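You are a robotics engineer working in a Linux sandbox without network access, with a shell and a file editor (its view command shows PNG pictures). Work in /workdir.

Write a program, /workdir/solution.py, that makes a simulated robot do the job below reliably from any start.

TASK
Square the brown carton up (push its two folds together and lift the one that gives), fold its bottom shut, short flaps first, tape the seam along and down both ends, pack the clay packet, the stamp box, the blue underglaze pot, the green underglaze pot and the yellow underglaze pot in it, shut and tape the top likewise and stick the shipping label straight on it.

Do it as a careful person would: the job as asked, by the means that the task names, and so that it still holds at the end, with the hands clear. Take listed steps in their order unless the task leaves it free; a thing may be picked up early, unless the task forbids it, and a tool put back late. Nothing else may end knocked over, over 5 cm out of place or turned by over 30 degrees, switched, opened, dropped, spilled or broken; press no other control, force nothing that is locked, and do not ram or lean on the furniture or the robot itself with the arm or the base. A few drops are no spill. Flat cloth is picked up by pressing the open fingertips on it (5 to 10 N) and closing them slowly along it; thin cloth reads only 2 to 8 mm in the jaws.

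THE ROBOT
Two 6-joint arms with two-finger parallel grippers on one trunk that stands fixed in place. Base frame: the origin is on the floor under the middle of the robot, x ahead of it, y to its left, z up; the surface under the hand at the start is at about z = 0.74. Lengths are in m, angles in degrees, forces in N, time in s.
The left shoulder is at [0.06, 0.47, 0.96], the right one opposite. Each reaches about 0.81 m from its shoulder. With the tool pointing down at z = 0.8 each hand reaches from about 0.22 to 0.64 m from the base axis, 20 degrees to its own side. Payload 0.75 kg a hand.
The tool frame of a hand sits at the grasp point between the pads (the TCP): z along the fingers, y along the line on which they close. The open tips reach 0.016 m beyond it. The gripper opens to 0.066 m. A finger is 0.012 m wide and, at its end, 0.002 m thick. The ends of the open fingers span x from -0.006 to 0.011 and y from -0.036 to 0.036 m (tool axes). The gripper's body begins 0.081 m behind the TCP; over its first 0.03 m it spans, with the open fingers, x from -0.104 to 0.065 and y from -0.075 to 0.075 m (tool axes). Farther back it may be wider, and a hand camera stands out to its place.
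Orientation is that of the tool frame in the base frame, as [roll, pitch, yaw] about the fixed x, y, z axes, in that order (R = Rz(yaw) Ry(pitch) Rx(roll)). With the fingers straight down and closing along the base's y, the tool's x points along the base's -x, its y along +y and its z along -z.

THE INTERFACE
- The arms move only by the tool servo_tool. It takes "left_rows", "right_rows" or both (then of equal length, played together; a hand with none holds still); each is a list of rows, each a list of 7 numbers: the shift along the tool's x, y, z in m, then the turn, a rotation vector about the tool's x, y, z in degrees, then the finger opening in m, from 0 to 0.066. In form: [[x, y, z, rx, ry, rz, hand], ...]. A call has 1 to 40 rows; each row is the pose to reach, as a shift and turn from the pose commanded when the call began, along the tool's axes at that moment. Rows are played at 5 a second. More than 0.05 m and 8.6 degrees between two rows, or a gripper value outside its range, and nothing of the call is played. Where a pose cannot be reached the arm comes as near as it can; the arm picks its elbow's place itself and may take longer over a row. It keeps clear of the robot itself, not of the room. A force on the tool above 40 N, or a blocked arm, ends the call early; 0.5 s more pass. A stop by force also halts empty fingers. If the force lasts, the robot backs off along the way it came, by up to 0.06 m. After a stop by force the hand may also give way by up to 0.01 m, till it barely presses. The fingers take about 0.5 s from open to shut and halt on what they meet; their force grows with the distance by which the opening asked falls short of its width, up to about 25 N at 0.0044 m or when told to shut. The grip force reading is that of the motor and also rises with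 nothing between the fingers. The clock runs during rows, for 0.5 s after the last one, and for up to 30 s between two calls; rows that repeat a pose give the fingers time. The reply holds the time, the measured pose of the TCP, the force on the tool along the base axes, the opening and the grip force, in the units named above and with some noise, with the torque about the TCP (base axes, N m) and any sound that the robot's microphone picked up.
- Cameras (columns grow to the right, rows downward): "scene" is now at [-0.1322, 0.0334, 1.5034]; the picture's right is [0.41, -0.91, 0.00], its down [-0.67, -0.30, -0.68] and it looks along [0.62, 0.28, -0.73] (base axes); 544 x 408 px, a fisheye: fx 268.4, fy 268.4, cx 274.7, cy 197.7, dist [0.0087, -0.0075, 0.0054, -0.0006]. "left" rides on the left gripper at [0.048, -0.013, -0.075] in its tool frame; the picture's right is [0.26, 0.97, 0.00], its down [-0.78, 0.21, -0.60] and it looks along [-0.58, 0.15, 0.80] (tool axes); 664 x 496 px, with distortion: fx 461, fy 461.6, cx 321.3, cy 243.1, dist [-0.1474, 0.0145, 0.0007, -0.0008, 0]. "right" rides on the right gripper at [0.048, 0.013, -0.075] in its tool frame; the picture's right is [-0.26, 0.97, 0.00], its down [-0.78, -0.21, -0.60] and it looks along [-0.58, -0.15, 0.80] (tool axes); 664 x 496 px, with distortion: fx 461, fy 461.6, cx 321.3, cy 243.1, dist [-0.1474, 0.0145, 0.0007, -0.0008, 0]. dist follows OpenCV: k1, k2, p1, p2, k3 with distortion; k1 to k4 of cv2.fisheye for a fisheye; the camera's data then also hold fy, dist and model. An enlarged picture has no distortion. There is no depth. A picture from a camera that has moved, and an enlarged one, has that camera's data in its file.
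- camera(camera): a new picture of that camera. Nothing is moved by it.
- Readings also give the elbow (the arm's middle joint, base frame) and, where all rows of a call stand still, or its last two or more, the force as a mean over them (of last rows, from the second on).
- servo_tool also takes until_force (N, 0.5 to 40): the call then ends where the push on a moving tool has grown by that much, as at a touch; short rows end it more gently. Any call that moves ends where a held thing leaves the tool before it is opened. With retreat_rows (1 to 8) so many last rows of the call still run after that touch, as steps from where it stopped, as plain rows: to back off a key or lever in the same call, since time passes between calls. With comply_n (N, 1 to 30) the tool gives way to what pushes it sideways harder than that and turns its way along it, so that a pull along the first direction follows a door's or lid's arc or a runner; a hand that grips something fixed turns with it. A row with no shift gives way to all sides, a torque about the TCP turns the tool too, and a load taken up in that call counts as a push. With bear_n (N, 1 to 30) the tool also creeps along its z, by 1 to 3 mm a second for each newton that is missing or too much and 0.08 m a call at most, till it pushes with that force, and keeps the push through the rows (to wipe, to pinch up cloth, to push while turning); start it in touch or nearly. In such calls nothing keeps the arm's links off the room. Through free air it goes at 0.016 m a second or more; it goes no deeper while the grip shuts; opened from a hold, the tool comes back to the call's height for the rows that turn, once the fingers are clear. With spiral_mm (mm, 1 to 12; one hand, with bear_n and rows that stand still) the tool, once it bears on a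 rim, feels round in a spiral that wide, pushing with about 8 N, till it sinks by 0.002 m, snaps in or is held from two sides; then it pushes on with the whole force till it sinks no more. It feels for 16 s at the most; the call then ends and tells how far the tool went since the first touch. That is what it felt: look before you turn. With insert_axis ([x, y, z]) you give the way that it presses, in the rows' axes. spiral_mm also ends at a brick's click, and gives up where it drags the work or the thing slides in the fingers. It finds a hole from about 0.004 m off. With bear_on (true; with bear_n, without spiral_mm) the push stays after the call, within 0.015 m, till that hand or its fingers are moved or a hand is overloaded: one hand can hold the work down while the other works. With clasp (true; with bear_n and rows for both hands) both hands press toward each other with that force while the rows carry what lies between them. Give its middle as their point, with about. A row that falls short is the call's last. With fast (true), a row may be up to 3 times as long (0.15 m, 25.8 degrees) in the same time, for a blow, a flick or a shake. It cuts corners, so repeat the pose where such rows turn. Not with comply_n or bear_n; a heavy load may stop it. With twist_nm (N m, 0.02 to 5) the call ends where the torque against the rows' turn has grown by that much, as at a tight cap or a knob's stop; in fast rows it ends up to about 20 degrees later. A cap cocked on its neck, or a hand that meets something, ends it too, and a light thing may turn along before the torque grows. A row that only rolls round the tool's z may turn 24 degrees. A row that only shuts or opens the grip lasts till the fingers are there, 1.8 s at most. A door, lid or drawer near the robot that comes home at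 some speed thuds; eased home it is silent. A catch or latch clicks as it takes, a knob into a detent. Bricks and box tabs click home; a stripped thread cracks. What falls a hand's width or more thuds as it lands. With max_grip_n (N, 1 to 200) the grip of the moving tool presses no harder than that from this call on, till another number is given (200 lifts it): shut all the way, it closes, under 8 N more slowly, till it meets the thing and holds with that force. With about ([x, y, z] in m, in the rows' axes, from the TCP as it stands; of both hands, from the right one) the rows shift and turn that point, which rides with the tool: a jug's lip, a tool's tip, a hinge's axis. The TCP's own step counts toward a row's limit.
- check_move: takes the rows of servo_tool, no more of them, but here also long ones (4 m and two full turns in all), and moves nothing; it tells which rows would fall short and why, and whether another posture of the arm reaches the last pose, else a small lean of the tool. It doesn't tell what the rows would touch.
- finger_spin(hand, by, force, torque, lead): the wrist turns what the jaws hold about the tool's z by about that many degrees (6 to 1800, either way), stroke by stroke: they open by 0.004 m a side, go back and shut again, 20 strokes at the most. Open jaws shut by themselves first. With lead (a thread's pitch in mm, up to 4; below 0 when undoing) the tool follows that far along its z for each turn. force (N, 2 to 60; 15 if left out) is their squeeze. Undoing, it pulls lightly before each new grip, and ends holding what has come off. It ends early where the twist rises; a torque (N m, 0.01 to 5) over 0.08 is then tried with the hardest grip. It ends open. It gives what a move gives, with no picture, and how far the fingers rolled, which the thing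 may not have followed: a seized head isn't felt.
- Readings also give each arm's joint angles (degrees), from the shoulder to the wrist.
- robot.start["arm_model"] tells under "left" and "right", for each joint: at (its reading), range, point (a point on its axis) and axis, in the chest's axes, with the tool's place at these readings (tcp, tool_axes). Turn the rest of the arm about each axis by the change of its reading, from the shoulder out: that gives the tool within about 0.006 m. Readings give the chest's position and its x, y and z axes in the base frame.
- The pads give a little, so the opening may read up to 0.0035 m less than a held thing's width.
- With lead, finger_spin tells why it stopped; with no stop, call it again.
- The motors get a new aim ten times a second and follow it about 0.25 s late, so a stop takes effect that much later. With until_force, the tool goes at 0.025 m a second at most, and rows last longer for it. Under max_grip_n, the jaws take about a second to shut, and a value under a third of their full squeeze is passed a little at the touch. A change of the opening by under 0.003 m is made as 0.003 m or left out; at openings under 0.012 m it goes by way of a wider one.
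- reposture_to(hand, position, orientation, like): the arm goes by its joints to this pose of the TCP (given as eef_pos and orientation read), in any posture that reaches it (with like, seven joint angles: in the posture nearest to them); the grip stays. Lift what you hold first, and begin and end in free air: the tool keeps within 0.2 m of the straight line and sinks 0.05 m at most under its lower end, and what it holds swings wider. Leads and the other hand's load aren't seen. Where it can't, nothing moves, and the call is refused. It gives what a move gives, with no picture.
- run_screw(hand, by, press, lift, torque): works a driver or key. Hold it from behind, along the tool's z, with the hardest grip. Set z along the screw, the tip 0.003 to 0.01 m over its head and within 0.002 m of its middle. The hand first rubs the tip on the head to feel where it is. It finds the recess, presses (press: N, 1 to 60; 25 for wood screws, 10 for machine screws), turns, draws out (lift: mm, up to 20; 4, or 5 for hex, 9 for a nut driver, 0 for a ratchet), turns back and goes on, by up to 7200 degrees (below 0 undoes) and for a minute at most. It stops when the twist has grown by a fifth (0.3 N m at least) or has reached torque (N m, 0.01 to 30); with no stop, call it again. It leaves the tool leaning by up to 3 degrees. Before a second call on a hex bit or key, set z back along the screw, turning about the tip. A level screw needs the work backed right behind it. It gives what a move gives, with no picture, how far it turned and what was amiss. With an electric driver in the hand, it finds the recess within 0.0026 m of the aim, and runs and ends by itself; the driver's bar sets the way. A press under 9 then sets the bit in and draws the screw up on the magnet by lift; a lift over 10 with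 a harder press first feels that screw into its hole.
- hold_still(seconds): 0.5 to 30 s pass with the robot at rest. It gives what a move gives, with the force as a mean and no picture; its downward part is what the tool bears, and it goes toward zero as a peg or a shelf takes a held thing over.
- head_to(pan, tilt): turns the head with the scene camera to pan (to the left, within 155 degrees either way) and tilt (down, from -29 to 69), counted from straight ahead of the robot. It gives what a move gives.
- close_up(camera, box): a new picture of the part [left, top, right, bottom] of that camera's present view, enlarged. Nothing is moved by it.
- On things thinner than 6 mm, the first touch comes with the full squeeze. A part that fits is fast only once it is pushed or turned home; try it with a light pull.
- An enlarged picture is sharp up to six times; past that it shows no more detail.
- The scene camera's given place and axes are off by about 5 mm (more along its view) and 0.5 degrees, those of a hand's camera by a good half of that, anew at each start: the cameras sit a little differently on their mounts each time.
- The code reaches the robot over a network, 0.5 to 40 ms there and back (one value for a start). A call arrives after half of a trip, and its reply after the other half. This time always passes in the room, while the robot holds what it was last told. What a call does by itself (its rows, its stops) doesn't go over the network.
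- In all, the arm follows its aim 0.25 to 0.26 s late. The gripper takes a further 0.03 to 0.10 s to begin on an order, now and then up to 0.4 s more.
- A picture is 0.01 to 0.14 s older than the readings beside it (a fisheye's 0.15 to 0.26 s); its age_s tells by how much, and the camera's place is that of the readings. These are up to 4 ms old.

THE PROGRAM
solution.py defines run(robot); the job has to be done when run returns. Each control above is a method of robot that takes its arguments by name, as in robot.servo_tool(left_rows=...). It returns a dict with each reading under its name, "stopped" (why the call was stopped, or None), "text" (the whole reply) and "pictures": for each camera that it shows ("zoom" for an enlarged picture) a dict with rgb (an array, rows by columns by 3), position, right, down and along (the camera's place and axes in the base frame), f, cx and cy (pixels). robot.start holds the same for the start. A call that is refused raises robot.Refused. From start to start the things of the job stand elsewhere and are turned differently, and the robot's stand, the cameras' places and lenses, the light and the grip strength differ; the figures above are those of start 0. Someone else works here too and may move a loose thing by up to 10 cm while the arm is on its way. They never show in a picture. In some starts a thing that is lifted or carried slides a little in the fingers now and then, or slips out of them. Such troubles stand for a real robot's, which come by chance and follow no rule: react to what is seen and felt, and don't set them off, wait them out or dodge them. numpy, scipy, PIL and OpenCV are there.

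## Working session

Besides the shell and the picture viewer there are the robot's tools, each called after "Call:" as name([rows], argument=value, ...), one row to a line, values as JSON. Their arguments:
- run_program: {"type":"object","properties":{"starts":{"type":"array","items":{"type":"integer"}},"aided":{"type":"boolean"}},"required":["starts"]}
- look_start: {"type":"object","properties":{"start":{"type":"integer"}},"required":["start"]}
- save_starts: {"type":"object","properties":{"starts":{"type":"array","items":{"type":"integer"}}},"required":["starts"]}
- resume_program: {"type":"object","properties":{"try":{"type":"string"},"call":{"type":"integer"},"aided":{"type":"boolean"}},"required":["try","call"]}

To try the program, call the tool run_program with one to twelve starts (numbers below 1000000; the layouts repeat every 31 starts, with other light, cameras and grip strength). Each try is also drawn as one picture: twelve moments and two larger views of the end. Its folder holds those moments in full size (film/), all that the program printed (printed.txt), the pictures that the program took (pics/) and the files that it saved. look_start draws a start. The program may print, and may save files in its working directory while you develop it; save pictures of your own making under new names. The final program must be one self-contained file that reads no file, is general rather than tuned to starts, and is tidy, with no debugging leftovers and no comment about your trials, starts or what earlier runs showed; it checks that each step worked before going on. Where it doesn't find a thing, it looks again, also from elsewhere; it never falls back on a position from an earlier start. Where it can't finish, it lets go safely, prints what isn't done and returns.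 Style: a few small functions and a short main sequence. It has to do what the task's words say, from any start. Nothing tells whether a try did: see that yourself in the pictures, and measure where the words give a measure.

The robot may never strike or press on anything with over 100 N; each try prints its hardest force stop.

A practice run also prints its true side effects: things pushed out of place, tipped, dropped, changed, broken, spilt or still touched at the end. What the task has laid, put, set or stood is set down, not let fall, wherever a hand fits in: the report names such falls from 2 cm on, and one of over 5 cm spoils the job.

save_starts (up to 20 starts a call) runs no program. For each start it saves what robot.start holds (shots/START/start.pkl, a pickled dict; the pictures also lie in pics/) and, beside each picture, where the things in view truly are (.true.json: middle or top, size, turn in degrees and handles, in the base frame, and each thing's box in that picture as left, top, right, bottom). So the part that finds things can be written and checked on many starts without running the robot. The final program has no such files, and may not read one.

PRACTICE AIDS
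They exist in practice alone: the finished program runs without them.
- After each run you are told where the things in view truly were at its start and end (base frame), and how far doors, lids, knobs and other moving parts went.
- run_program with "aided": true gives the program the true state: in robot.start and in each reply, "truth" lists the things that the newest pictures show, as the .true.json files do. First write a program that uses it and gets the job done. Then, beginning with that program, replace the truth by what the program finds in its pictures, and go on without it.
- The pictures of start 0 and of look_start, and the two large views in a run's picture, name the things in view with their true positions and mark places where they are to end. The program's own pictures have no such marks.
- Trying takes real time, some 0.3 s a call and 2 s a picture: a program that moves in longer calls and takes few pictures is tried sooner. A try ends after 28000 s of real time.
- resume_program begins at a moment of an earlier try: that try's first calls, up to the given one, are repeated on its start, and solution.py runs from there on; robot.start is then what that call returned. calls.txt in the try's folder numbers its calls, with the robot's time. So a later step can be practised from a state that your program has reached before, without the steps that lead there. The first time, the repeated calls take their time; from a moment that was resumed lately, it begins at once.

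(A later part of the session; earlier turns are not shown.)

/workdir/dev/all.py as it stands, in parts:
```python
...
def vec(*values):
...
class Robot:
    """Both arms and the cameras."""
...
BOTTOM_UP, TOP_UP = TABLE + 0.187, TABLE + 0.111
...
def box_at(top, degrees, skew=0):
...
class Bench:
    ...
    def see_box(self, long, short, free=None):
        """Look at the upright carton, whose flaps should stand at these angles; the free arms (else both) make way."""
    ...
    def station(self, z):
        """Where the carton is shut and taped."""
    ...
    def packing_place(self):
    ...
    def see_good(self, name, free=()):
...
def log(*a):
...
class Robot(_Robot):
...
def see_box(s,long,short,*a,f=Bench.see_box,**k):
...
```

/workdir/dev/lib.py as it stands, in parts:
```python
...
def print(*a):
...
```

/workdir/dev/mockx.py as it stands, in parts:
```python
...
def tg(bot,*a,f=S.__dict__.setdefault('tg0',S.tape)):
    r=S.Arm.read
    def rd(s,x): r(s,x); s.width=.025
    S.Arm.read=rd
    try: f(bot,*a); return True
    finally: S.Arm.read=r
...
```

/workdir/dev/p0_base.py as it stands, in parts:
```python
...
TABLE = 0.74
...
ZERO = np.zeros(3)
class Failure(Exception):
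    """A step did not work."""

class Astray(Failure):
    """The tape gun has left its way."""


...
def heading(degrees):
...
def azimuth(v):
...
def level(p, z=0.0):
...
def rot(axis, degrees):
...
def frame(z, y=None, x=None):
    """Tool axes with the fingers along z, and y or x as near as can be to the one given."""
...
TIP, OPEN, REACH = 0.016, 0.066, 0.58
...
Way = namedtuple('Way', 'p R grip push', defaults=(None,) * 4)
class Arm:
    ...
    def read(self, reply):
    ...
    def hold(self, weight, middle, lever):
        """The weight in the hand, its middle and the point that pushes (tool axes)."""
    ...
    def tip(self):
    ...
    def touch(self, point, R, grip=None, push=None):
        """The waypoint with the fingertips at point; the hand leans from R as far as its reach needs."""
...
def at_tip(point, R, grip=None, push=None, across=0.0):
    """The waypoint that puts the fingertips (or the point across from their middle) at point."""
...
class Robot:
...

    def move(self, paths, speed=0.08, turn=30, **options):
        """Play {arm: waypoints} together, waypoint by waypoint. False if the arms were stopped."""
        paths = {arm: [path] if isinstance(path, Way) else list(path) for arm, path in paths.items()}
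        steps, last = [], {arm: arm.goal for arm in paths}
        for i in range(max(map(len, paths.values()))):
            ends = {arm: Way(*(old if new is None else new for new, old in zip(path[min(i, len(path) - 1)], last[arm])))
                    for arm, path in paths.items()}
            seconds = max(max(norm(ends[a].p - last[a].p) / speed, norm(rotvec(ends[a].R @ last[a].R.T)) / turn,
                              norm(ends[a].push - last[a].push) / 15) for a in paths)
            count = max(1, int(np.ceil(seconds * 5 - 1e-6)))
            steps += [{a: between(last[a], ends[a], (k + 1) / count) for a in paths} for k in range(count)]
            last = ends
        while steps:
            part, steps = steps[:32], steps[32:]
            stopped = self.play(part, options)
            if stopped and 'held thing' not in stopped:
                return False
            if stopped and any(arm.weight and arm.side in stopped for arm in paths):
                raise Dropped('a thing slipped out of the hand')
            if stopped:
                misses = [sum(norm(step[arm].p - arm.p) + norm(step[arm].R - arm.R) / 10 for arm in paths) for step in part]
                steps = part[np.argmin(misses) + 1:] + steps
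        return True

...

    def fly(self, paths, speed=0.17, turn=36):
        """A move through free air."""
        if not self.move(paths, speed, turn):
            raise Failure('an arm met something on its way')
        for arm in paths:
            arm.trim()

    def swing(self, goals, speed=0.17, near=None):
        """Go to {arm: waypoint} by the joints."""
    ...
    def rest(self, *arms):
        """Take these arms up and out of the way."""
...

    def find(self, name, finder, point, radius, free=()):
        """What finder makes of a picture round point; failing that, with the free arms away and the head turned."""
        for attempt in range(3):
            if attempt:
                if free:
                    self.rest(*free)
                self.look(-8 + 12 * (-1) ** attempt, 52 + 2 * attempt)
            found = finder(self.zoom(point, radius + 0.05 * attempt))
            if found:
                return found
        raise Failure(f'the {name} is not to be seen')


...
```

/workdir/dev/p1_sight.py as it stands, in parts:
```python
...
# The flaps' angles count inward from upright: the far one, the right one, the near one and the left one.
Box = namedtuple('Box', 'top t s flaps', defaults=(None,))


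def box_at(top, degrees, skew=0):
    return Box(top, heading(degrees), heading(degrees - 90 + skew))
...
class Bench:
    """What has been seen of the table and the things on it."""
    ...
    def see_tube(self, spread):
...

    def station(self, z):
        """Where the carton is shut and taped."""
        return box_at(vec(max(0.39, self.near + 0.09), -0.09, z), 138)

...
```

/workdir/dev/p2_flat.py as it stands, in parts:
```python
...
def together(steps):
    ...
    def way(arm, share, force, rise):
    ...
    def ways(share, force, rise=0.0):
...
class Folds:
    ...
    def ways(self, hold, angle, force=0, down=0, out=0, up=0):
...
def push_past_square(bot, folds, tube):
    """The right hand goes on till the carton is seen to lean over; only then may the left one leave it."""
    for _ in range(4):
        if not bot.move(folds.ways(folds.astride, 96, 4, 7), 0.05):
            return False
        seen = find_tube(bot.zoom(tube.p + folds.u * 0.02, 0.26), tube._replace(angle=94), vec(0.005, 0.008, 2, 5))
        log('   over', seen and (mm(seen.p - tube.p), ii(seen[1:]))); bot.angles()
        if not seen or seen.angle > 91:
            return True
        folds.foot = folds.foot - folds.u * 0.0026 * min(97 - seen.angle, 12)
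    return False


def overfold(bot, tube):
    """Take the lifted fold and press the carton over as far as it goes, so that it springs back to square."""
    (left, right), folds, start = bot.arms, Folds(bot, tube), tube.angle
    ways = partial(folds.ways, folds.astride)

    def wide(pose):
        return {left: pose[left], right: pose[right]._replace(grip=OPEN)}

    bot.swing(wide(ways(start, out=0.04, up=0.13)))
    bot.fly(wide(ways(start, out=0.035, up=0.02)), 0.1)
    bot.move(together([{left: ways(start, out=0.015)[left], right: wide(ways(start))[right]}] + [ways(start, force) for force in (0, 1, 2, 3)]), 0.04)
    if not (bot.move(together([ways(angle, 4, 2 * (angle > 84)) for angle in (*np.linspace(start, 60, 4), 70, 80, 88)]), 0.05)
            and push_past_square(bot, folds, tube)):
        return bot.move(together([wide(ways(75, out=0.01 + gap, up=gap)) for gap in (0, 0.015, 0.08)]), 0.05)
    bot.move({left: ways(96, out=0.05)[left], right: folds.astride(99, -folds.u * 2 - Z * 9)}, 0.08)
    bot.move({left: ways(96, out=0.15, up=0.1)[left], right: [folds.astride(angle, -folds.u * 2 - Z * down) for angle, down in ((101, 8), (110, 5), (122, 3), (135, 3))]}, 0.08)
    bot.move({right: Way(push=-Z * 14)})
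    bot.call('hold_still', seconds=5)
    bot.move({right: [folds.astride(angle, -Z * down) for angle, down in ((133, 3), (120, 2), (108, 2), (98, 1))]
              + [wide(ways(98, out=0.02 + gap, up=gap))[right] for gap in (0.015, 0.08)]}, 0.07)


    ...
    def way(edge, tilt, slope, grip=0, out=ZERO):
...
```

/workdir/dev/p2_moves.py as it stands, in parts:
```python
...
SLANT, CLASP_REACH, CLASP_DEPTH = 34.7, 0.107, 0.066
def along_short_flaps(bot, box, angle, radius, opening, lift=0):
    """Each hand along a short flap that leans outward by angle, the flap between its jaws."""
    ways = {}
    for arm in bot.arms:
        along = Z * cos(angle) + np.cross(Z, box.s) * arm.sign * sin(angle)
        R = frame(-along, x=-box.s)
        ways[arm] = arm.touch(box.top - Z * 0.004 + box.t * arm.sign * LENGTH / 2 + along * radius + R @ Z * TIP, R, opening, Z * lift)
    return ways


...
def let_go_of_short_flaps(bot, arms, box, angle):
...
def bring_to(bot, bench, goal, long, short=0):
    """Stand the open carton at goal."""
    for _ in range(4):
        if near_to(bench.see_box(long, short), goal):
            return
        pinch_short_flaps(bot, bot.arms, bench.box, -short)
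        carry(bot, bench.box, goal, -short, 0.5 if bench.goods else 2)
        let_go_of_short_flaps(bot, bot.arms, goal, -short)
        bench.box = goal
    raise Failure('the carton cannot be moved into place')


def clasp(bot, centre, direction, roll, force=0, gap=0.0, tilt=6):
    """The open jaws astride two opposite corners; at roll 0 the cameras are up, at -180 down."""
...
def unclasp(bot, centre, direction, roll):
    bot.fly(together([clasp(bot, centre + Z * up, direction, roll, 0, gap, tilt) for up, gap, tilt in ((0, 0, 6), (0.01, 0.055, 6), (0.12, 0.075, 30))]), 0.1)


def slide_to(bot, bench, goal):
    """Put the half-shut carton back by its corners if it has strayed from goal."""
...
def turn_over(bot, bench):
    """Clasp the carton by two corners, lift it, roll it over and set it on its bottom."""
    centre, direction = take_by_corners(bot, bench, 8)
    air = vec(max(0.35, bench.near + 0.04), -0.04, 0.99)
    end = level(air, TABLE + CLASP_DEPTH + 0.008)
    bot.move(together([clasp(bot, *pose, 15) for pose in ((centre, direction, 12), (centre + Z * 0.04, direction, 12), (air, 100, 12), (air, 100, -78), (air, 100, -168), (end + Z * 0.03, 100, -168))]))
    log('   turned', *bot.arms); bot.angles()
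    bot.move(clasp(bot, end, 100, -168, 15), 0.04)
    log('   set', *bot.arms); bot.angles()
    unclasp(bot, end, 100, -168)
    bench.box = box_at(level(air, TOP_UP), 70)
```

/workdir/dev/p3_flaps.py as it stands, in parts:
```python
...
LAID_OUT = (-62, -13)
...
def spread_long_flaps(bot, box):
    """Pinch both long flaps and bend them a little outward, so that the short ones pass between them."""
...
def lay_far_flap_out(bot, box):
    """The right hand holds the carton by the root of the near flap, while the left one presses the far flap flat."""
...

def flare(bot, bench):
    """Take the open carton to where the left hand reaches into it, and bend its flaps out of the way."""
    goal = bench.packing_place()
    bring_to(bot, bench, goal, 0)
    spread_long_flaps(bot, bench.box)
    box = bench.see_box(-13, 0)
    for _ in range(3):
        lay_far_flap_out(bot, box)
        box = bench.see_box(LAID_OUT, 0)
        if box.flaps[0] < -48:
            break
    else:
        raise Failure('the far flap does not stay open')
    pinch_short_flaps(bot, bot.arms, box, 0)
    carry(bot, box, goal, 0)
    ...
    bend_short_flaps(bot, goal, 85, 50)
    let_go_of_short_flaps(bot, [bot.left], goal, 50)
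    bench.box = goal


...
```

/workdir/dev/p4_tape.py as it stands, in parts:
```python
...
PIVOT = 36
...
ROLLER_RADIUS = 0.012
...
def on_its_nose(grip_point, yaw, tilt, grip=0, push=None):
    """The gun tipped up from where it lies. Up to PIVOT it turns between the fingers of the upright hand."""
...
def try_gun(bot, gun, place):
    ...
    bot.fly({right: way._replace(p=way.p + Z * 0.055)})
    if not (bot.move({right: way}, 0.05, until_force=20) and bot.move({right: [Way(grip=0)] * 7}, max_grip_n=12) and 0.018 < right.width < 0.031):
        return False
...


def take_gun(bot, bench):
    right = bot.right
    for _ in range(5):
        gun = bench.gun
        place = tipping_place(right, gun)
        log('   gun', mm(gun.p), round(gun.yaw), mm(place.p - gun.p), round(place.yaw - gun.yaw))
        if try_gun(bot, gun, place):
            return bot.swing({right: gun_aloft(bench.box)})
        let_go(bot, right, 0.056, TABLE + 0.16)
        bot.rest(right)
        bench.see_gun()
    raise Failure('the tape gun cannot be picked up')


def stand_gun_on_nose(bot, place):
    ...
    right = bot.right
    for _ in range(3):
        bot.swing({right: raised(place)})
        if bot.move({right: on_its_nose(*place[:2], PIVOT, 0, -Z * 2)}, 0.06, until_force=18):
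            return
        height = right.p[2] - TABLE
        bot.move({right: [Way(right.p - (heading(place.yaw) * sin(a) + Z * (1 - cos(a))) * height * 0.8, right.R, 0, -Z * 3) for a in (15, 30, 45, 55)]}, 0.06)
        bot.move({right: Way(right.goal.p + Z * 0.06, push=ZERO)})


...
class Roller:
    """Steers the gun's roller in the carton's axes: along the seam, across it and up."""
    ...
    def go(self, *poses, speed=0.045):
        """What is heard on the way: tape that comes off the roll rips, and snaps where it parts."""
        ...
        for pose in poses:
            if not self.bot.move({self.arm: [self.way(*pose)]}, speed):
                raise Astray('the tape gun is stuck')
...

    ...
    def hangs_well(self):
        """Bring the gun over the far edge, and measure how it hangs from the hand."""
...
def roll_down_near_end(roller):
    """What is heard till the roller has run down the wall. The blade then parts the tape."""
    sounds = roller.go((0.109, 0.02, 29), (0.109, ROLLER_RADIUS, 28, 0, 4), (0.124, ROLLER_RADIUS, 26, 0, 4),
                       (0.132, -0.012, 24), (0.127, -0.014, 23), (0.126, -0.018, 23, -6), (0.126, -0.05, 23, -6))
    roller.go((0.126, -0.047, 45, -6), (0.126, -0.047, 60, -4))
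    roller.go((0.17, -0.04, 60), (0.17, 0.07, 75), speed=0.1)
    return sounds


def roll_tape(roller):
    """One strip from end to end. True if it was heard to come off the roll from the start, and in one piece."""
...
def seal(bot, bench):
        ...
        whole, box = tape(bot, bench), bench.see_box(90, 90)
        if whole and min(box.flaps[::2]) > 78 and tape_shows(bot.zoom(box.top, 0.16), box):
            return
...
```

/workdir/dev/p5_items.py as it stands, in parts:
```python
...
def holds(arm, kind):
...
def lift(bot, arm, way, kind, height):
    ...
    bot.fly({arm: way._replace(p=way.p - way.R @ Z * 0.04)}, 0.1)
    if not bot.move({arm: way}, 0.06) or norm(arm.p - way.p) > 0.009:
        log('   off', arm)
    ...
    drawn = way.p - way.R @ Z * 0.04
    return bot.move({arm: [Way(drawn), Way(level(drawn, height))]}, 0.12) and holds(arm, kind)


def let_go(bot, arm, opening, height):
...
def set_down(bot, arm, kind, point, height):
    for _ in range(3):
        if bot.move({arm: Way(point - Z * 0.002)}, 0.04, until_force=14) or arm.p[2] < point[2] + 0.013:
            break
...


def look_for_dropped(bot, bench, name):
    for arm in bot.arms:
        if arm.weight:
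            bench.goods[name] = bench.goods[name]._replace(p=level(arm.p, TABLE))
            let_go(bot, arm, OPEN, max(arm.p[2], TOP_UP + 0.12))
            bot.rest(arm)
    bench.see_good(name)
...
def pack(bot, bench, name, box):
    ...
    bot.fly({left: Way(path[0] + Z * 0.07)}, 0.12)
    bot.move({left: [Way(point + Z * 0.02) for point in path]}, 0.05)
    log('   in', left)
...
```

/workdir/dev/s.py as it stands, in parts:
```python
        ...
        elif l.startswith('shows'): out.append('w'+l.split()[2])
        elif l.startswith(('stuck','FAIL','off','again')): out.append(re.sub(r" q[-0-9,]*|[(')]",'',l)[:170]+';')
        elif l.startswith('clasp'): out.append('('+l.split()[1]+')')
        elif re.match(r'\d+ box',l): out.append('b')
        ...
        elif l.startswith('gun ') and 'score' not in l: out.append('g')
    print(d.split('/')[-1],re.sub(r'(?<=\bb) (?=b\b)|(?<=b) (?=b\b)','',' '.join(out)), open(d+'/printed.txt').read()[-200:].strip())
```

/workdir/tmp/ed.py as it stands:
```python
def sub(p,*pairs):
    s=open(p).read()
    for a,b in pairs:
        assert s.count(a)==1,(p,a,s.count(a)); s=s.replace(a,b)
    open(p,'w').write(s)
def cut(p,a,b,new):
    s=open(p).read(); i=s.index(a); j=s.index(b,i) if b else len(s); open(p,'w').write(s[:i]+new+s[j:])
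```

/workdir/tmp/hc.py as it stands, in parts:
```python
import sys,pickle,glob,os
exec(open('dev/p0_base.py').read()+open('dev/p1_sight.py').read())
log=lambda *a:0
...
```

```bash
cd /workdir && python3 - <<'E'
exec(open('tmp/ed.py').read())
sub('dev/p0_base.py',
('''class Astray(Failure):''','''class Blocked(Failure):
    """An arm has met something."""


class Astray(Failure):'''),
('''    def move(self, paths, speed=0.08, turn=30, **options):
        """Play {arm: waypoints} together, waypoint by waypoint. False if the arms were stopped."""''',
'''    def gets_through(self, paths, speed=0.08, turn=30, **options):
        """Play {arm: waypoints} together, waypoint by waypoint. False if the arms were stopped."""'''),
('''    def fly(self, paths, speed=0.17, turn=36):
        """A move through free air."""
        if not self.move(paths, speed, turn):
            raise Failure('an arm met something on its way')
''','''    def move(self, paths, speed=0.08, turn=30, **options):
        if not self.gets_through(paths, speed, turn, **options):
            raise Blocked('an arm met something on its way')

    def fly(self, paths, speed=0.17, turn=36):
        """A move through free air."""
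        self.move(paths, speed, turn)
'''),
('''    def find(self, name,''','''    def back_off(self, *arms):
        """Set down what these hands hold, open them, draw them back the way they point and take them away."""
        for arm in arms:
            if arm.weight:
                arm.hold(0, ZERO, ZERO)
                self.gets_through({arm: Way(level(arm.p, TABLE + 0.03), arm.R, None, ZERO)}, 0.04, until_force=14)
        self.gets_through({arm: [Way(arm.p, arm.R, min(OPEN, arm.width + 0.025), ZERO)] * 4 + [arm.touch(arm.tip() - arm.R @ Z * 0.06 + Z * 0.02, arm.R)]
                           for arm in arms}, 0.06, max_grip_n=200)
        self.rest(*arms)

    def find(self, name,'''))
sub('dev/p2_flat.py',
('''        if not bot.move(folds.ways(folds.astride, 96, 4, 7), 0.05):
            return False
''','''        bot.move(folds.ways(folds.astride, 96, 4, 7), 0.05)
'''),
('''        if not seen or seen.angle > 91:
            return True
''','''        if not seen or seen.angle > 91:
            return
'''),
('''min(97 - seen.angle, 12)
    return False
''','''min(97 - seen.angle, 12)
    raise Blocked('the carton does not fold over')
'''),
('''    if not (bot.move(together([ways(angle, 4, 2 * (angle > 84)) for angle in (*np.linspace(start, 60, 4), 70, 80, 88)]), 0.05)
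            and push_past_square(bot, folds, tube)):
        return bot.move(together([wide(ways(75, out=0.01 + gap, up=gap)) for gap in (0, 0.015, 0.08)]), 0.05)
''','''    bot.move(together([ways(angle, 4, 2 * (angle > 84)) for angle in (*np.linspace(start, 60, 4), 70, 80, 88)]), 0.05)
    push_past_square(bot, folds, tube)
'''))
sub('dev/p2_moves.py',
('''    ways = {}
    for arm in bot.arms:
        out = heading(direction) * arm.sign
        R = rot(np.cross(out, Z), tilt) @ rot(heading(direction), roll) @ frame(-out, x=Z)
        ways[arm] = at_tip(centre + out * (CLASP_REACH + gap), R, OPEN, -out * force, across=-0.006)
    return ways
''','''    ways, facing = {}, heading(min(direction, 105))
    for arm in bot.arms:
        out, back = heading(direction) * arm.sign, facing * arm.sign
        R = rot(np.cross(back, Z), tilt) @ rot(facing, roll) @ frame(-back, x=Z)
        ways[arm] = at_tip(centre + out * CLASP_REACH + back * gap, R, OPEN, -out * force, across=-0.01)
    return ways
'''),
('''    for _ in range(3):
        box = bench.see_box(bench.box.flaps[::2], 90)
        centre, direction = box.top - Z * CLASP_DEPTH, azimuth(box.t) - SLANT
        bot.swing(clasp(bot, centre + Z * 0.08, direction, 12, 0, 0.075))
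        bot.fly(clasp(bot, centre, direction, 12, 0, 0.055))
        bot.move(together([clasp(bot, centre, direction, 12, 0, 0.012), clasp(bot, centre, direction, 12, force)]), 0.04)
''','''    for aside in (0, 4, -4, 7):
        box = bench.see_box(bench.box.flaps[::2], 90)
        centre, direction = box.top - Z * CLASP_DEPTH, azimuth(box.t) - SLANT + aside
        bot.swing(clasp(bot, centre + Z * 0.09, direction, 12, 0, 0.075))
        bot.fly(clasp(bot, centre + Z * 0.035, direction, 12, 0, 0.045))
        bot.move(together([clasp(bot, centre, direction, 12, 0, 0.015), clasp(bot, centre, direction, 12, force)]), 0.04)
'''),
("((0, 0, 6), (0.01, 0.055, 6), (0.12, 0.075, 30))","((0, 0, 6), (0.005, 0.02, 6), (0.035, 0.05, 8), (0.12, 0.075, 30))"))
sub('dev/p3_flaps.py',
('''    goal = bench.packing_place()
    bring_to(bot, bench, goal, 0)
    spread_long_flaps(bot, bench.box)
    box = bench.see_box(-13, 0)
    for _ in range(3):
        lay_far_flap_out(bot, box)
''','''    goal = bench.packing_place()
    nearer = goal.t * min(0, 0.11 - goal.top[0] / 3)
    bring_to(bot, bench, goal, bench.box.flaps[::2])
    if max(bench.box.flaps[::2]) > -8:
        spread_long_flaps(bot, bench.box._replace(top=bench.box.top + nearer))
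    box = bench.see_box(np.minimum(bench.box.flaps[::2], -13), 0)
    for _ in range(3):
        lay_far_flap_out(bot, box._replace(top=box.top + nearer))
'''.replace("min(0, 0.11 - goal.top[0] / 3)","(0.352 - goal.top[0]) * 1.1")))
sub('dev/p2_moves.py',("    bench.box = box_at(level(air, TOP_UP), 70)","    bench.box = box_at(level(air, TOP_UP), 70)._replace(flaps=np.zeros(4))"))
sub('dev/p4_tape.py',
("if not (bot.move({right: way}, 0.05, until_force=20) and bot.move({right: [Way(grip=0)] * 7}, max_grip_n=12) and 0.018 < right.width < 0.031):",
 "if not (bot.gets_through({right: way}, 0.05, until_force=20) and bot.gets_through({right: [Way(grip=0)] * 7}, max_grip_n=12) and 0.018 < right.width < 0.031):"),
("if bot.move({right: on_its_nose(*place[:2], PIVOT, 0, -Z * 2)}","if bot.gets_through({right: on_its_nose(*place[:2], PIVOT, 0, -Z * 2)}"),
("if not self.bot.move({self.arm: [self.way(*pose)]}, speed):","if not self.bot.gets_through({self.arm: [self.way(*pose)]}, speed):"),
('''(0.124, ROLLER_RADIUS, 26, 0, 4),
                       (0.132, -0.012, 24), (0.127, -0.014, 23), (0.126, -0.018, 23, -6), (0.126, -0.05, 23, -6))
    roller.go((0.126, -0.047, 45, -6), (0.126, -0.047, 60, -4))''','''(0.124, ROLLER_RADIUS, 26, 0, 4),
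                       (0.132, -0.01, 17), (0.128, -0.012, 14), (0.126, -0.015, 14, -6), (0.126, -0.035, 19, -6))
    roller.go((0.126, -0.05, 23, -6), (0.126, -0.047, 45, -6), (0.126, -0.047, 60, -4))'''),
('''        take_gun(bot, bench)
        try:
            roller = Roller(bot, box)
            if roller.hangs_well():
                return roll_tape(roller)
        finally:
            if bot.right.width > 0.015:
''','''        try:
            take_gun(bot, bench)
            roller = Roller(bot, box)
            if roller.hangs_well():
                return roll_tape(roller)
        except Dropped:
            let_go(bot, bot.right, OPEN, BOTTOM_UP + 0.15)
            raise Blocked('the tape gun slips out of the hand') from None
        finally:
            if bot.right.weight:
'''),
('''    for _ in range(4):
        slide_to(bot, bench, bench.station(bench.box.top[2]))''','''    for strips in range(1, 5):
        slide_to(bot, bench, bench.station(bench.box.top[2]))'''),
("if whole and min(box.flaps","if (whole or strips > 2) and min(box.flaps"))
sub('dev/p5_items.py',
("if not bot.move({arm: way}, 0.06) or","if not bot.gets_through({arm: way}, 0.06) or"),
("    return bot.move({arm: [Way(drawn), Way(level(drawn, height))]}, 0.12) and holds(arm, kind)","    bot.move({arm: [Way(drawn), Way(level(drawn, height))]}, 0.12)\n    return holds(arm, kind)"),
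("if bot.move({arm: Way(point - Z * 0.002)}","if bot.gets_through({arm: Way(point - Z * 0.002)}"),
("    bot.move({left: [Way(point + Z * 0.02) for point in path]}, 0.05)","    bot.gets_through({left: [Way(point + Z * 0.02) for point in path]}, 0.05)"),
('''                look_for_dropped(bot, bench, name)
    if bench.goods:
        raise Failure('the goods keep slipping')
''','''                look_for_dropped(bot, bench, name)
        except Blocked:
            bot.back_off(bot.left)
    if bench.goods:
        raise Failure('the goods keep slipping')
'''),
('''            look_for_dropped(bot, bench, name)
    raise Failure('the goods cannot be stood aside')''','''            look_for_dropped(bot, bench, name)
        except Blocked:
            bot.back_off(*bot.arms)
            bench.see_good(name)
    raise Failure('the goods cannot be stood aside')'''))
E
grep -n "bot.move\|self.move" dev/p4_tape.py dev/p5_items.py dev/p6_label.py | grep "if \|return\|and " ; cat dev/mock.py | head -50
```

```text
# kinematic dry run of solution.py with layouts as perception: mock.py STARTS [q]
import sys,os,pickle,runpy,numpy as np,importlib.util,time
from scipy.spatial.transform import Rotation as Ro
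os.chdir('/workdir/tmp'); spec=importlib.util.spec_from_file_location('sol','/workdir/solution.py'); S=importlib.util.module_from_spec(spec); spec.loader.exec_module(S); g=S.__dict__
Ls=pickle.load(open('layouts.pkl','rb'))
class Api:
    def __init__(s,n):
        s.start=pickle.load(open(f'/workdir/shots/{n}/start.pkl','rb')); s.t=0
        s.k={k:g['Arm'](k,s.start) for k in('left','right')}
        s.c={k:(a.p,a.R) for k,a in s.k.items()}; s.w={k:.066 for k in s.k}
        if g.get('RESUME'):
            st=pickle.loads(g['RESUME'])
            for k in s.k: s.c[k]=st[k]['command']; s.k[k].q=st[k]['q']
    def reply(s):
        r=dict(stopped=None,text='',pictures={})
        for k,(p,R) in s.c.items():
            q=s.k[k].solve(p,R,s.k[k].q); s.k[k].q=s.k[k].q if q is None else q
            r.update({k+'_eef_pos':p,k+'_orientation':Ro.from_matrix(R).as_euler('xyz',degrees=True),k+'_contact_force':np.zeros(3),k+'_width':s.w[k],k+'_joint angles':np.insert(s.k[k].q,2,0)})
        return r
    def servo_tool(s,**kw):
        for k in s.k:
            rows=kw.get(k+'_rows')
            if rows:
                assert len(rows)<=40,len(rows); a=np.array([[0]*7]+rows,float); assert a[1:,6].min()>=0 and a[:,6].max()<=.066
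                assert np.linalg.norm(np.diff(a[:,:3],axis=0),axis=1).max()<=.05
                Q=Ro.from_rotvec(a[:,3:6],degrees=True); m=np.degrees((Q[:-1].inv()*Q[1:]).magnitude()).max(); assert m<=8.6,m
                p,R=s.c[k]; lo=999; fast=0
                for row,Qi in zip(a[1:],Q[1:]):
                    q=s.k[k].solve(p+R@row[:3],R@Qi.as_matrix(),s.k[k].q)
                    if q is not None: fast=max(fast,abs(q-s.k[k].q).max()); s.k[k].q=q; lo=min(lo,abs(q[4]))
                if fast>25: g['log']('   ! wrist',k,'min q5',round(lo),'step',round(fast),where())
                s.c[k]=(p+R@a[-1,:3],R@Q[-1].as_matrix()); s.w[k]=a[-1,6]; n=len(rows)
        s.t+=n/5+.5
        return s.reply()
    def __getattr__(s,n): return lambda **kw:s.reply()
def where():
    import traceback; return [(f.name,f.lineno) for f in traceback.extract_stack() if 'solution' in f.filename and f.name not in('run','main','play','move','call','fly','swing','<genexpr>')]
def patch(l):
    P=lambda v:S.Place(*v)
    def init(s,bot):
        s.bot=bot; bot.rest(*bot.arms); s.near,s.left=l['table']; s.label=P(l['label']); s.flat=P(l['flat']); s.goods={k:S.Good(*P(v),S.GOODS[k][0]) for k,v in l['goods'].items()}; s.gun=P(l['gun'] or (S.vec(.564,-.617,.769),-2))
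    S.Bench.__init__=init; S.Bench.see_good=lambda s,n,*a:s.goods[n]; S.Bench.see_flat=lambda s:s.flat; S.Bench.see_gun=lambda s:s.gun
    S.Robot.zoom=S.Robot.picture=S.Robot.look=S.Robot.snap=lambda *a:None
    S.fit_good=lambda pic,name,gs,*a:gs[0]; S.holds=lambda *a:True; S.Arm.trim=lambda s:None; S.Arm.compensate0=getattr(S.Arm,'compensate0',S.Arm.compensate)
    def comp(s,way): s.compensate0(way); return way.p,way.R
    S.Arm.compensate=comp
    if os.path.exists('/workdir/dev/mockx.py'): exec(open('/workdir/dev/mockx.py').read(),dict(S=S,l=l,np=np))
for n in (range(31) if sys.argv[1]=='all' else eval(sys.argv[1]+',')):
    patch(Ls[n]); S.LOG=None; api=Api(n); g['run'](api); S.LOG and S.LOG.close()
    t=open('log.txt').read().split('\n'); pat=tuple(os.environ.get('G','').split('|')) if os.environ.get('G') else ()
```

```bash
cd /workdir && cat > dev/p7_main.py <<'E'


# ---------------------------------------------------------------- the job

STEPS = (('make room on the table', clear_the_table),
         ('square the carton up', open_carton),
         ('stand it bottom up', stand_up),
         ('spread the long bottom flaps', spread_bottom),
         ('fold the short bottom flaps', shut_short_flaps),
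         ('shut and tape the bottom', seal),
         ('turn the carton over', turn_over),
         ('bend the top flaps out', flare),
         ('pack the goods', pack_all),
         ('raise the top flaps', bring_back),
         ('fold the short top flaps', shut_short_flaps),
         ('shut and tape the top', seal),
         ('stick the label on', stick_label))


def persist(bot, bench, step):
    """Do a step. Where an arm meets something, back off, look at the carton and begin the step anew."""
    for _ in range(3):
        with suppress(Blocked):
            return step(bot, bench)
        log('BLOCKED', bot.n)
        bot.back_off(*bot.arms)
        bench.see_carton()
    raise Failure('the arms keep meeting something')


def run(robot):
    bot, to_do = Robot(robot), list(STEPS)
    try:
        bench = Bench(bot)
        for _, step in STEPS:
            persist(bot, bench, step)
            del to_do[0]
    except (Failure, robot.Refused) as trouble:
        print(f'Stopped: {trouble}. Not done: {"; ".join(name for name, _ in to_do)}.')
        with suppress(Failure, robot.Refused):
            bot.back_off(*bot.arms)
E
cat > dev/full.py <<'E'
NAMES='clear open stand spread short long flip flare pack back short2 long2 label'.split()
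def main(b):
    b.quiet=True; B=b.bench=b.bench or Bench(b); b.mem['step']=b.mem.get('step','clear').replace('bring','spread')
    if B.box and B.box.flaps is None: B.box=B.box._replace(flaps=np.zeros(4))
    for i in range(NAMES.index(FIRST or b.mem['step']),NAMES.index(b.mem['step'] if LAST=='=' else LAST or NAMES[-1])+1):
        b.mem['step']=NAMES[i]; log('##',NAMES[i],b.n); persist(b,B,STEPS[i][1])
E
python3 - <<'E'
exec(open('tmp/ed.py').read())
sub('dev/p1_sight.py',
("defaults=(None,))\n\n\ndef box_at","defaults=(np.zeros(4),))\n\n\ndef box_at"),
('''    def station(self, z):''','''    def see_carton(self):
        if self.box:
            self.see_box(self.box.flaps[::2], self.box.flaps[1::2].mean())
        elif self.tube:
            self.see_tube(vec(0.02, 0.02, 8, 30))

    def station(self, z):'''))
sub('dev/p2_moves.py',("    bench.box = box_at(level(air, TOP_UP), 70)._replace(flaps=np.zeros(4))","    bench.box = box_at(level(air, TOP_UP), 70)"),
('''        let_go_of_short_flaps(bot, bot.arms, goal, -short)
        bench.box = goal
''','''        let_go_of_short_flaps(bot, bot.arms, goal, -short)
        bench.box = goal._replace(flaps=bench.box.flaps)
'''))
sub('dev/p3_flaps.py',
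('''def flare(bot, bench):''','''def spread_bottom(bot, bench):
    bring_to(bot, bench, bench.station(BOTTOM_UP), 0)
    spread_long_flaps(bot, bench.box)
    bring_to(bot, bench, bench.station(BOTTOM_UP), -15)


def flare(bot, bench):'''),
('''    let_go_of_short_flaps(bot, [bot.left], goal, 50)
    bench.box = goal
''','''    bench.box = goal._replace(flaps=vec(LAID_OUT[0], -50, LAID_OUT[1], -50))
    let_go_of_short_flaps(bot, [bot.left], goal, 50)
'''))
sub('dev/s.py',("('stuck','FAIL','off','again')","('stuck','FAIL','off','again','BLOCK')"),
("        elif l.startswith('clasp')","        elif l.startswith('over '): out.append('o'+l.split(',')[-1].strip(\"')\"))\n        elif l.startswith('clasp')"),
("    print(d.split('/')[-1],re.sub(","    out=[o for o in out if not re.match(r'!\\d+ \\w*>set_down . the force on the tool chan',o)]\n    print(d.split('/')[-1],re.sub("))
E
cat >> dev/mockx.py <<'E'
S.find_tube=lambda *a:None
S.Roller.hangs_well=lambda s:True
S.Roller.seen_off=lambda *a,**k:S.ZERO
E
sed -i 's/^    try: f(bot,\*a); return True/    try: f(bot,*a); return True/' dev/mockx.py; dev/f.sh - -; dev/k.sh all
```

```text
Traceback (most recent call last):
 File "/workdir/dev/mock.py", line 49, in <module>
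 patch(Ls[n]); S.LOG=None; api=Api(n); g['run'](api); S.LOG and S.LOG.close()
 File "/workdir/solution.py", line 2130, in run
 File "/workdir/solution.py", line 2186, in main
 b.mem['step']=NAMES[i]; log('##',NAMES[i],b.n); persist(b,B,STEPS[i][1])
 File "/workdir/solution.py", line 2025, in persist
 return step(bot, bench)
 File "/workdir/solution.py", line 1690, in seal
 whole, box = tape(bot, bench), bench.see_box(90, 90)
 File "<string>", line 30, in tg
 File "/workdir/solution.py", line 1681, in tape
 put_gun_back(bot, bench, bench.gun_home)
AttributeError: 'Bench' object has no attribute 'gun_home'
ok ~~~~~~~~^^^^^: try::main(b) ~~~~^^^: ~~~~~~~^^^^^^^^^^^^^^^^^: ~~~~^^^^^^^^^^^^: ^^^^^^^^^^^^^^:
```

```bash
cd /workdir; wc -l dev/p?_*.py dev/dbg.py dev/full.py dev/mock*.py; cat dev/k.sh; cat dev/f.sh; cat dev/mock.py
```

```text
   376 dev/p0_base.py
   554 dev/p1_sight.py
   177 dev/p2_flat.py
   118 dev/p2_moves.py
   198 dev/p3_flaps.py
   270 dev/p4_tape.py
   216 dev/p5_items.py
    92 dev/p6_label.py
    41 dev/p7_main.py
   138 dev/dbg.py
     6 dev/full.py
    51 dev/mock.py
    38 dev/mockx.py
  2275 total
#!/bin/bash
cd /workdir; python3 dev/mock.py $1 2>&1 | sed 's/! wrist right min q5 1[0-9] step [23][0-9] \[[^]]*\]//g; s/  */ /g' | cut -c1-${W:-260} | awk '{ if (NF>2) print; else ok=ok" "$1":"$2 } END {print "ok" ok}'
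#!/bin/bash
# f.sh LAST|- [FIRST|-] [RUN:CALL ...] : build the full sequence; LAST '=' runs only the resumed step
cd /workdir; l=$1; f=$2; shift; shift; dev/b.sh full "$@"; printf "\nFIRST='%s'; LAST='%s'\n" "${f/-/}" "${l/-/}" >> solution.py
# kinematic dry run of solution.py with layouts as perception: mock.py STARTS [q]
import sys,os,pickle,runpy,numpy as np,importlib.util,time
from scipy.spatial.transform import Rotation as Ro
os.chdir('/workdir/tmp'); spec=importlib.util.spec_from_file_location('sol','/workdir/solution.py'); S=importlib.util.module_from_spec(spec); spec.loader.exec_module(S); g=S.__dict__
Ls=pickle.load(open('layouts.pkl','rb'))
class Api:
    def __init__(s,n):
        s.start=pickle.load(open(f'/workdir/shots/{n}/start.pkl','rb')); s.t=0
        s.k={k:g['Arm'](k,s.start) for k in('left','right')}
        s.c={k:(a.p,a.R) for k,a in s.k.items()}; s.w={k:.066 for k in s.k}
        if g.get('RESUME'):
            st=pickle.loads(g['RESUME'])
            for k in s.k: s.c[k]=st[k]['command']; s.k[k].q=st[k]['q']
    def reply(s):
        r=dict(stopped=None,text='',pictures={})
        for k,(p,R) in s.c.items():
            q=s.k[k].solve(p,R,s.k[k].q); s.k[k].q=s.k[k].q if q is None else q
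            r.update({k+'_eef_pos':p,k+'_orientation':Ro.from_matrix(R).as_euler('xyz',degrees=True),k+'_contact_force':np.zeros(3),k+'_width':s.w[k],k+'_joint angles':np.insert(s.k[k].q,2,0)})
        return r
    def servo_tool(s,**kw):
        for k in s.k:
            rows=kw.get(k+'_rows')
            if rows:
                assert len(rows)<=40,len(rows); a=np.array([[0]*7]+rows,float); assert a[1:,6].min()>=0 and a[:,6].max()<=.066
                assert np.linalg.norm(np.diff(a[:,:3],axis=0),axis=1).max()<=.05
                Q=Ro.from_rotvec(a[:,3:6],degrees=True); m=np.degrees((Q[:-1].inv()*Q[1:]).magnitude()).max(); assert m<=8.6,m
                p,R=s.c[k]; lo=999; fast=0
                for row,Qi in zip(a[1:],Q[1:]):
                    q=s.k[k].solve(p+R@row[:3],R@Qi.as_matrix(),s.k[k].q)
                    if q is not None: fast=max(fast,abs(q-s.k[k].q).max()); s.k[k].q=q; lo=min(lo,abs(q[4]))
                if fast>25: g['log']('   ! wrist',k,'min q5',round(lo),'step',round(fast),where())
                s.c[k]=(p+R@a[-1,:3],R@Q[-1].as_matrix()); s.w[k]=a[-1,6]; n=len(rows)
        s.t+=n/5+.5
        return s.reply()
    def __getattr__(s,n): return lambda **kw:s.reply()
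def where():
    import traceback; return [(f.name,f.lineno) for f in traceback.extract_stack() if 'solution' in f.filename and f.name not in('run','main','play','move','call','fly','swing','<genexpr>')]
def patch(l):
    P=lambda v:S.Place(*v)
    def init(s,bot):
        s.bot=bot; bot.rest(*bot.arms); s.near,s.left=l['table']; s.label=P(l['label']); s.flat=P(l['flat']); s.goods={k:S.Good(*P(v),S.GOODS[k][0]) for k,v in l['goods'].items()}; s.gun=P(l['gun'] or (S.vec(.564,-.617,.769),-2))
    S.Bench.__init__=init; S.Bench.see_good=lambda s,n,*a:s.goods[n]; S.Bench.see_flat=lambda s:s.flat; S.Bench.see_gun=lambda s:s.gun
    S.Robot.zoom=S.Robot.picture=S.Robot.look=S.Robot.snap=lambda *a:None
    S.fit_good=lambda pic,name,gs,*a:gs[0]; S.holds=lambda *a:True; S.Arm.trim=lambda s:None; S.Arm.compensate0=getattr(S.Arm,'compensate0',S.Arm.compensate)
    def comp(s,way): s.compensate0(way); return way.p,way.R
    S.Arm.compensate=comp
    if os.path.exists('/workdir/dev/mockx.py'): exec(open('/workdir/dev/mockx.py').read(),dict(S=S,l=l,np=np))
for n in (range(31) if sys.argv[1]=='all' else eval(sys.argv[1]+',')):
    patch(Ls[n]); S.LOG=None; api=Api(n); g['run'](api); S.LOG and S.LOG.close()
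    t=open('log.txt').read().split('\n'); pat=tuple(os.environ.get('G','').split('|')) if os.environ.get('G') else ()
    print(n,f'{api.t:.0f}s',*[l for l in t if l.startswith(('   !','FAIL')+pat) or (len(sys.argv)>2 and l[:1].isdigit())],sep='\n' if len(sys.argv)>2 else ' ')
```

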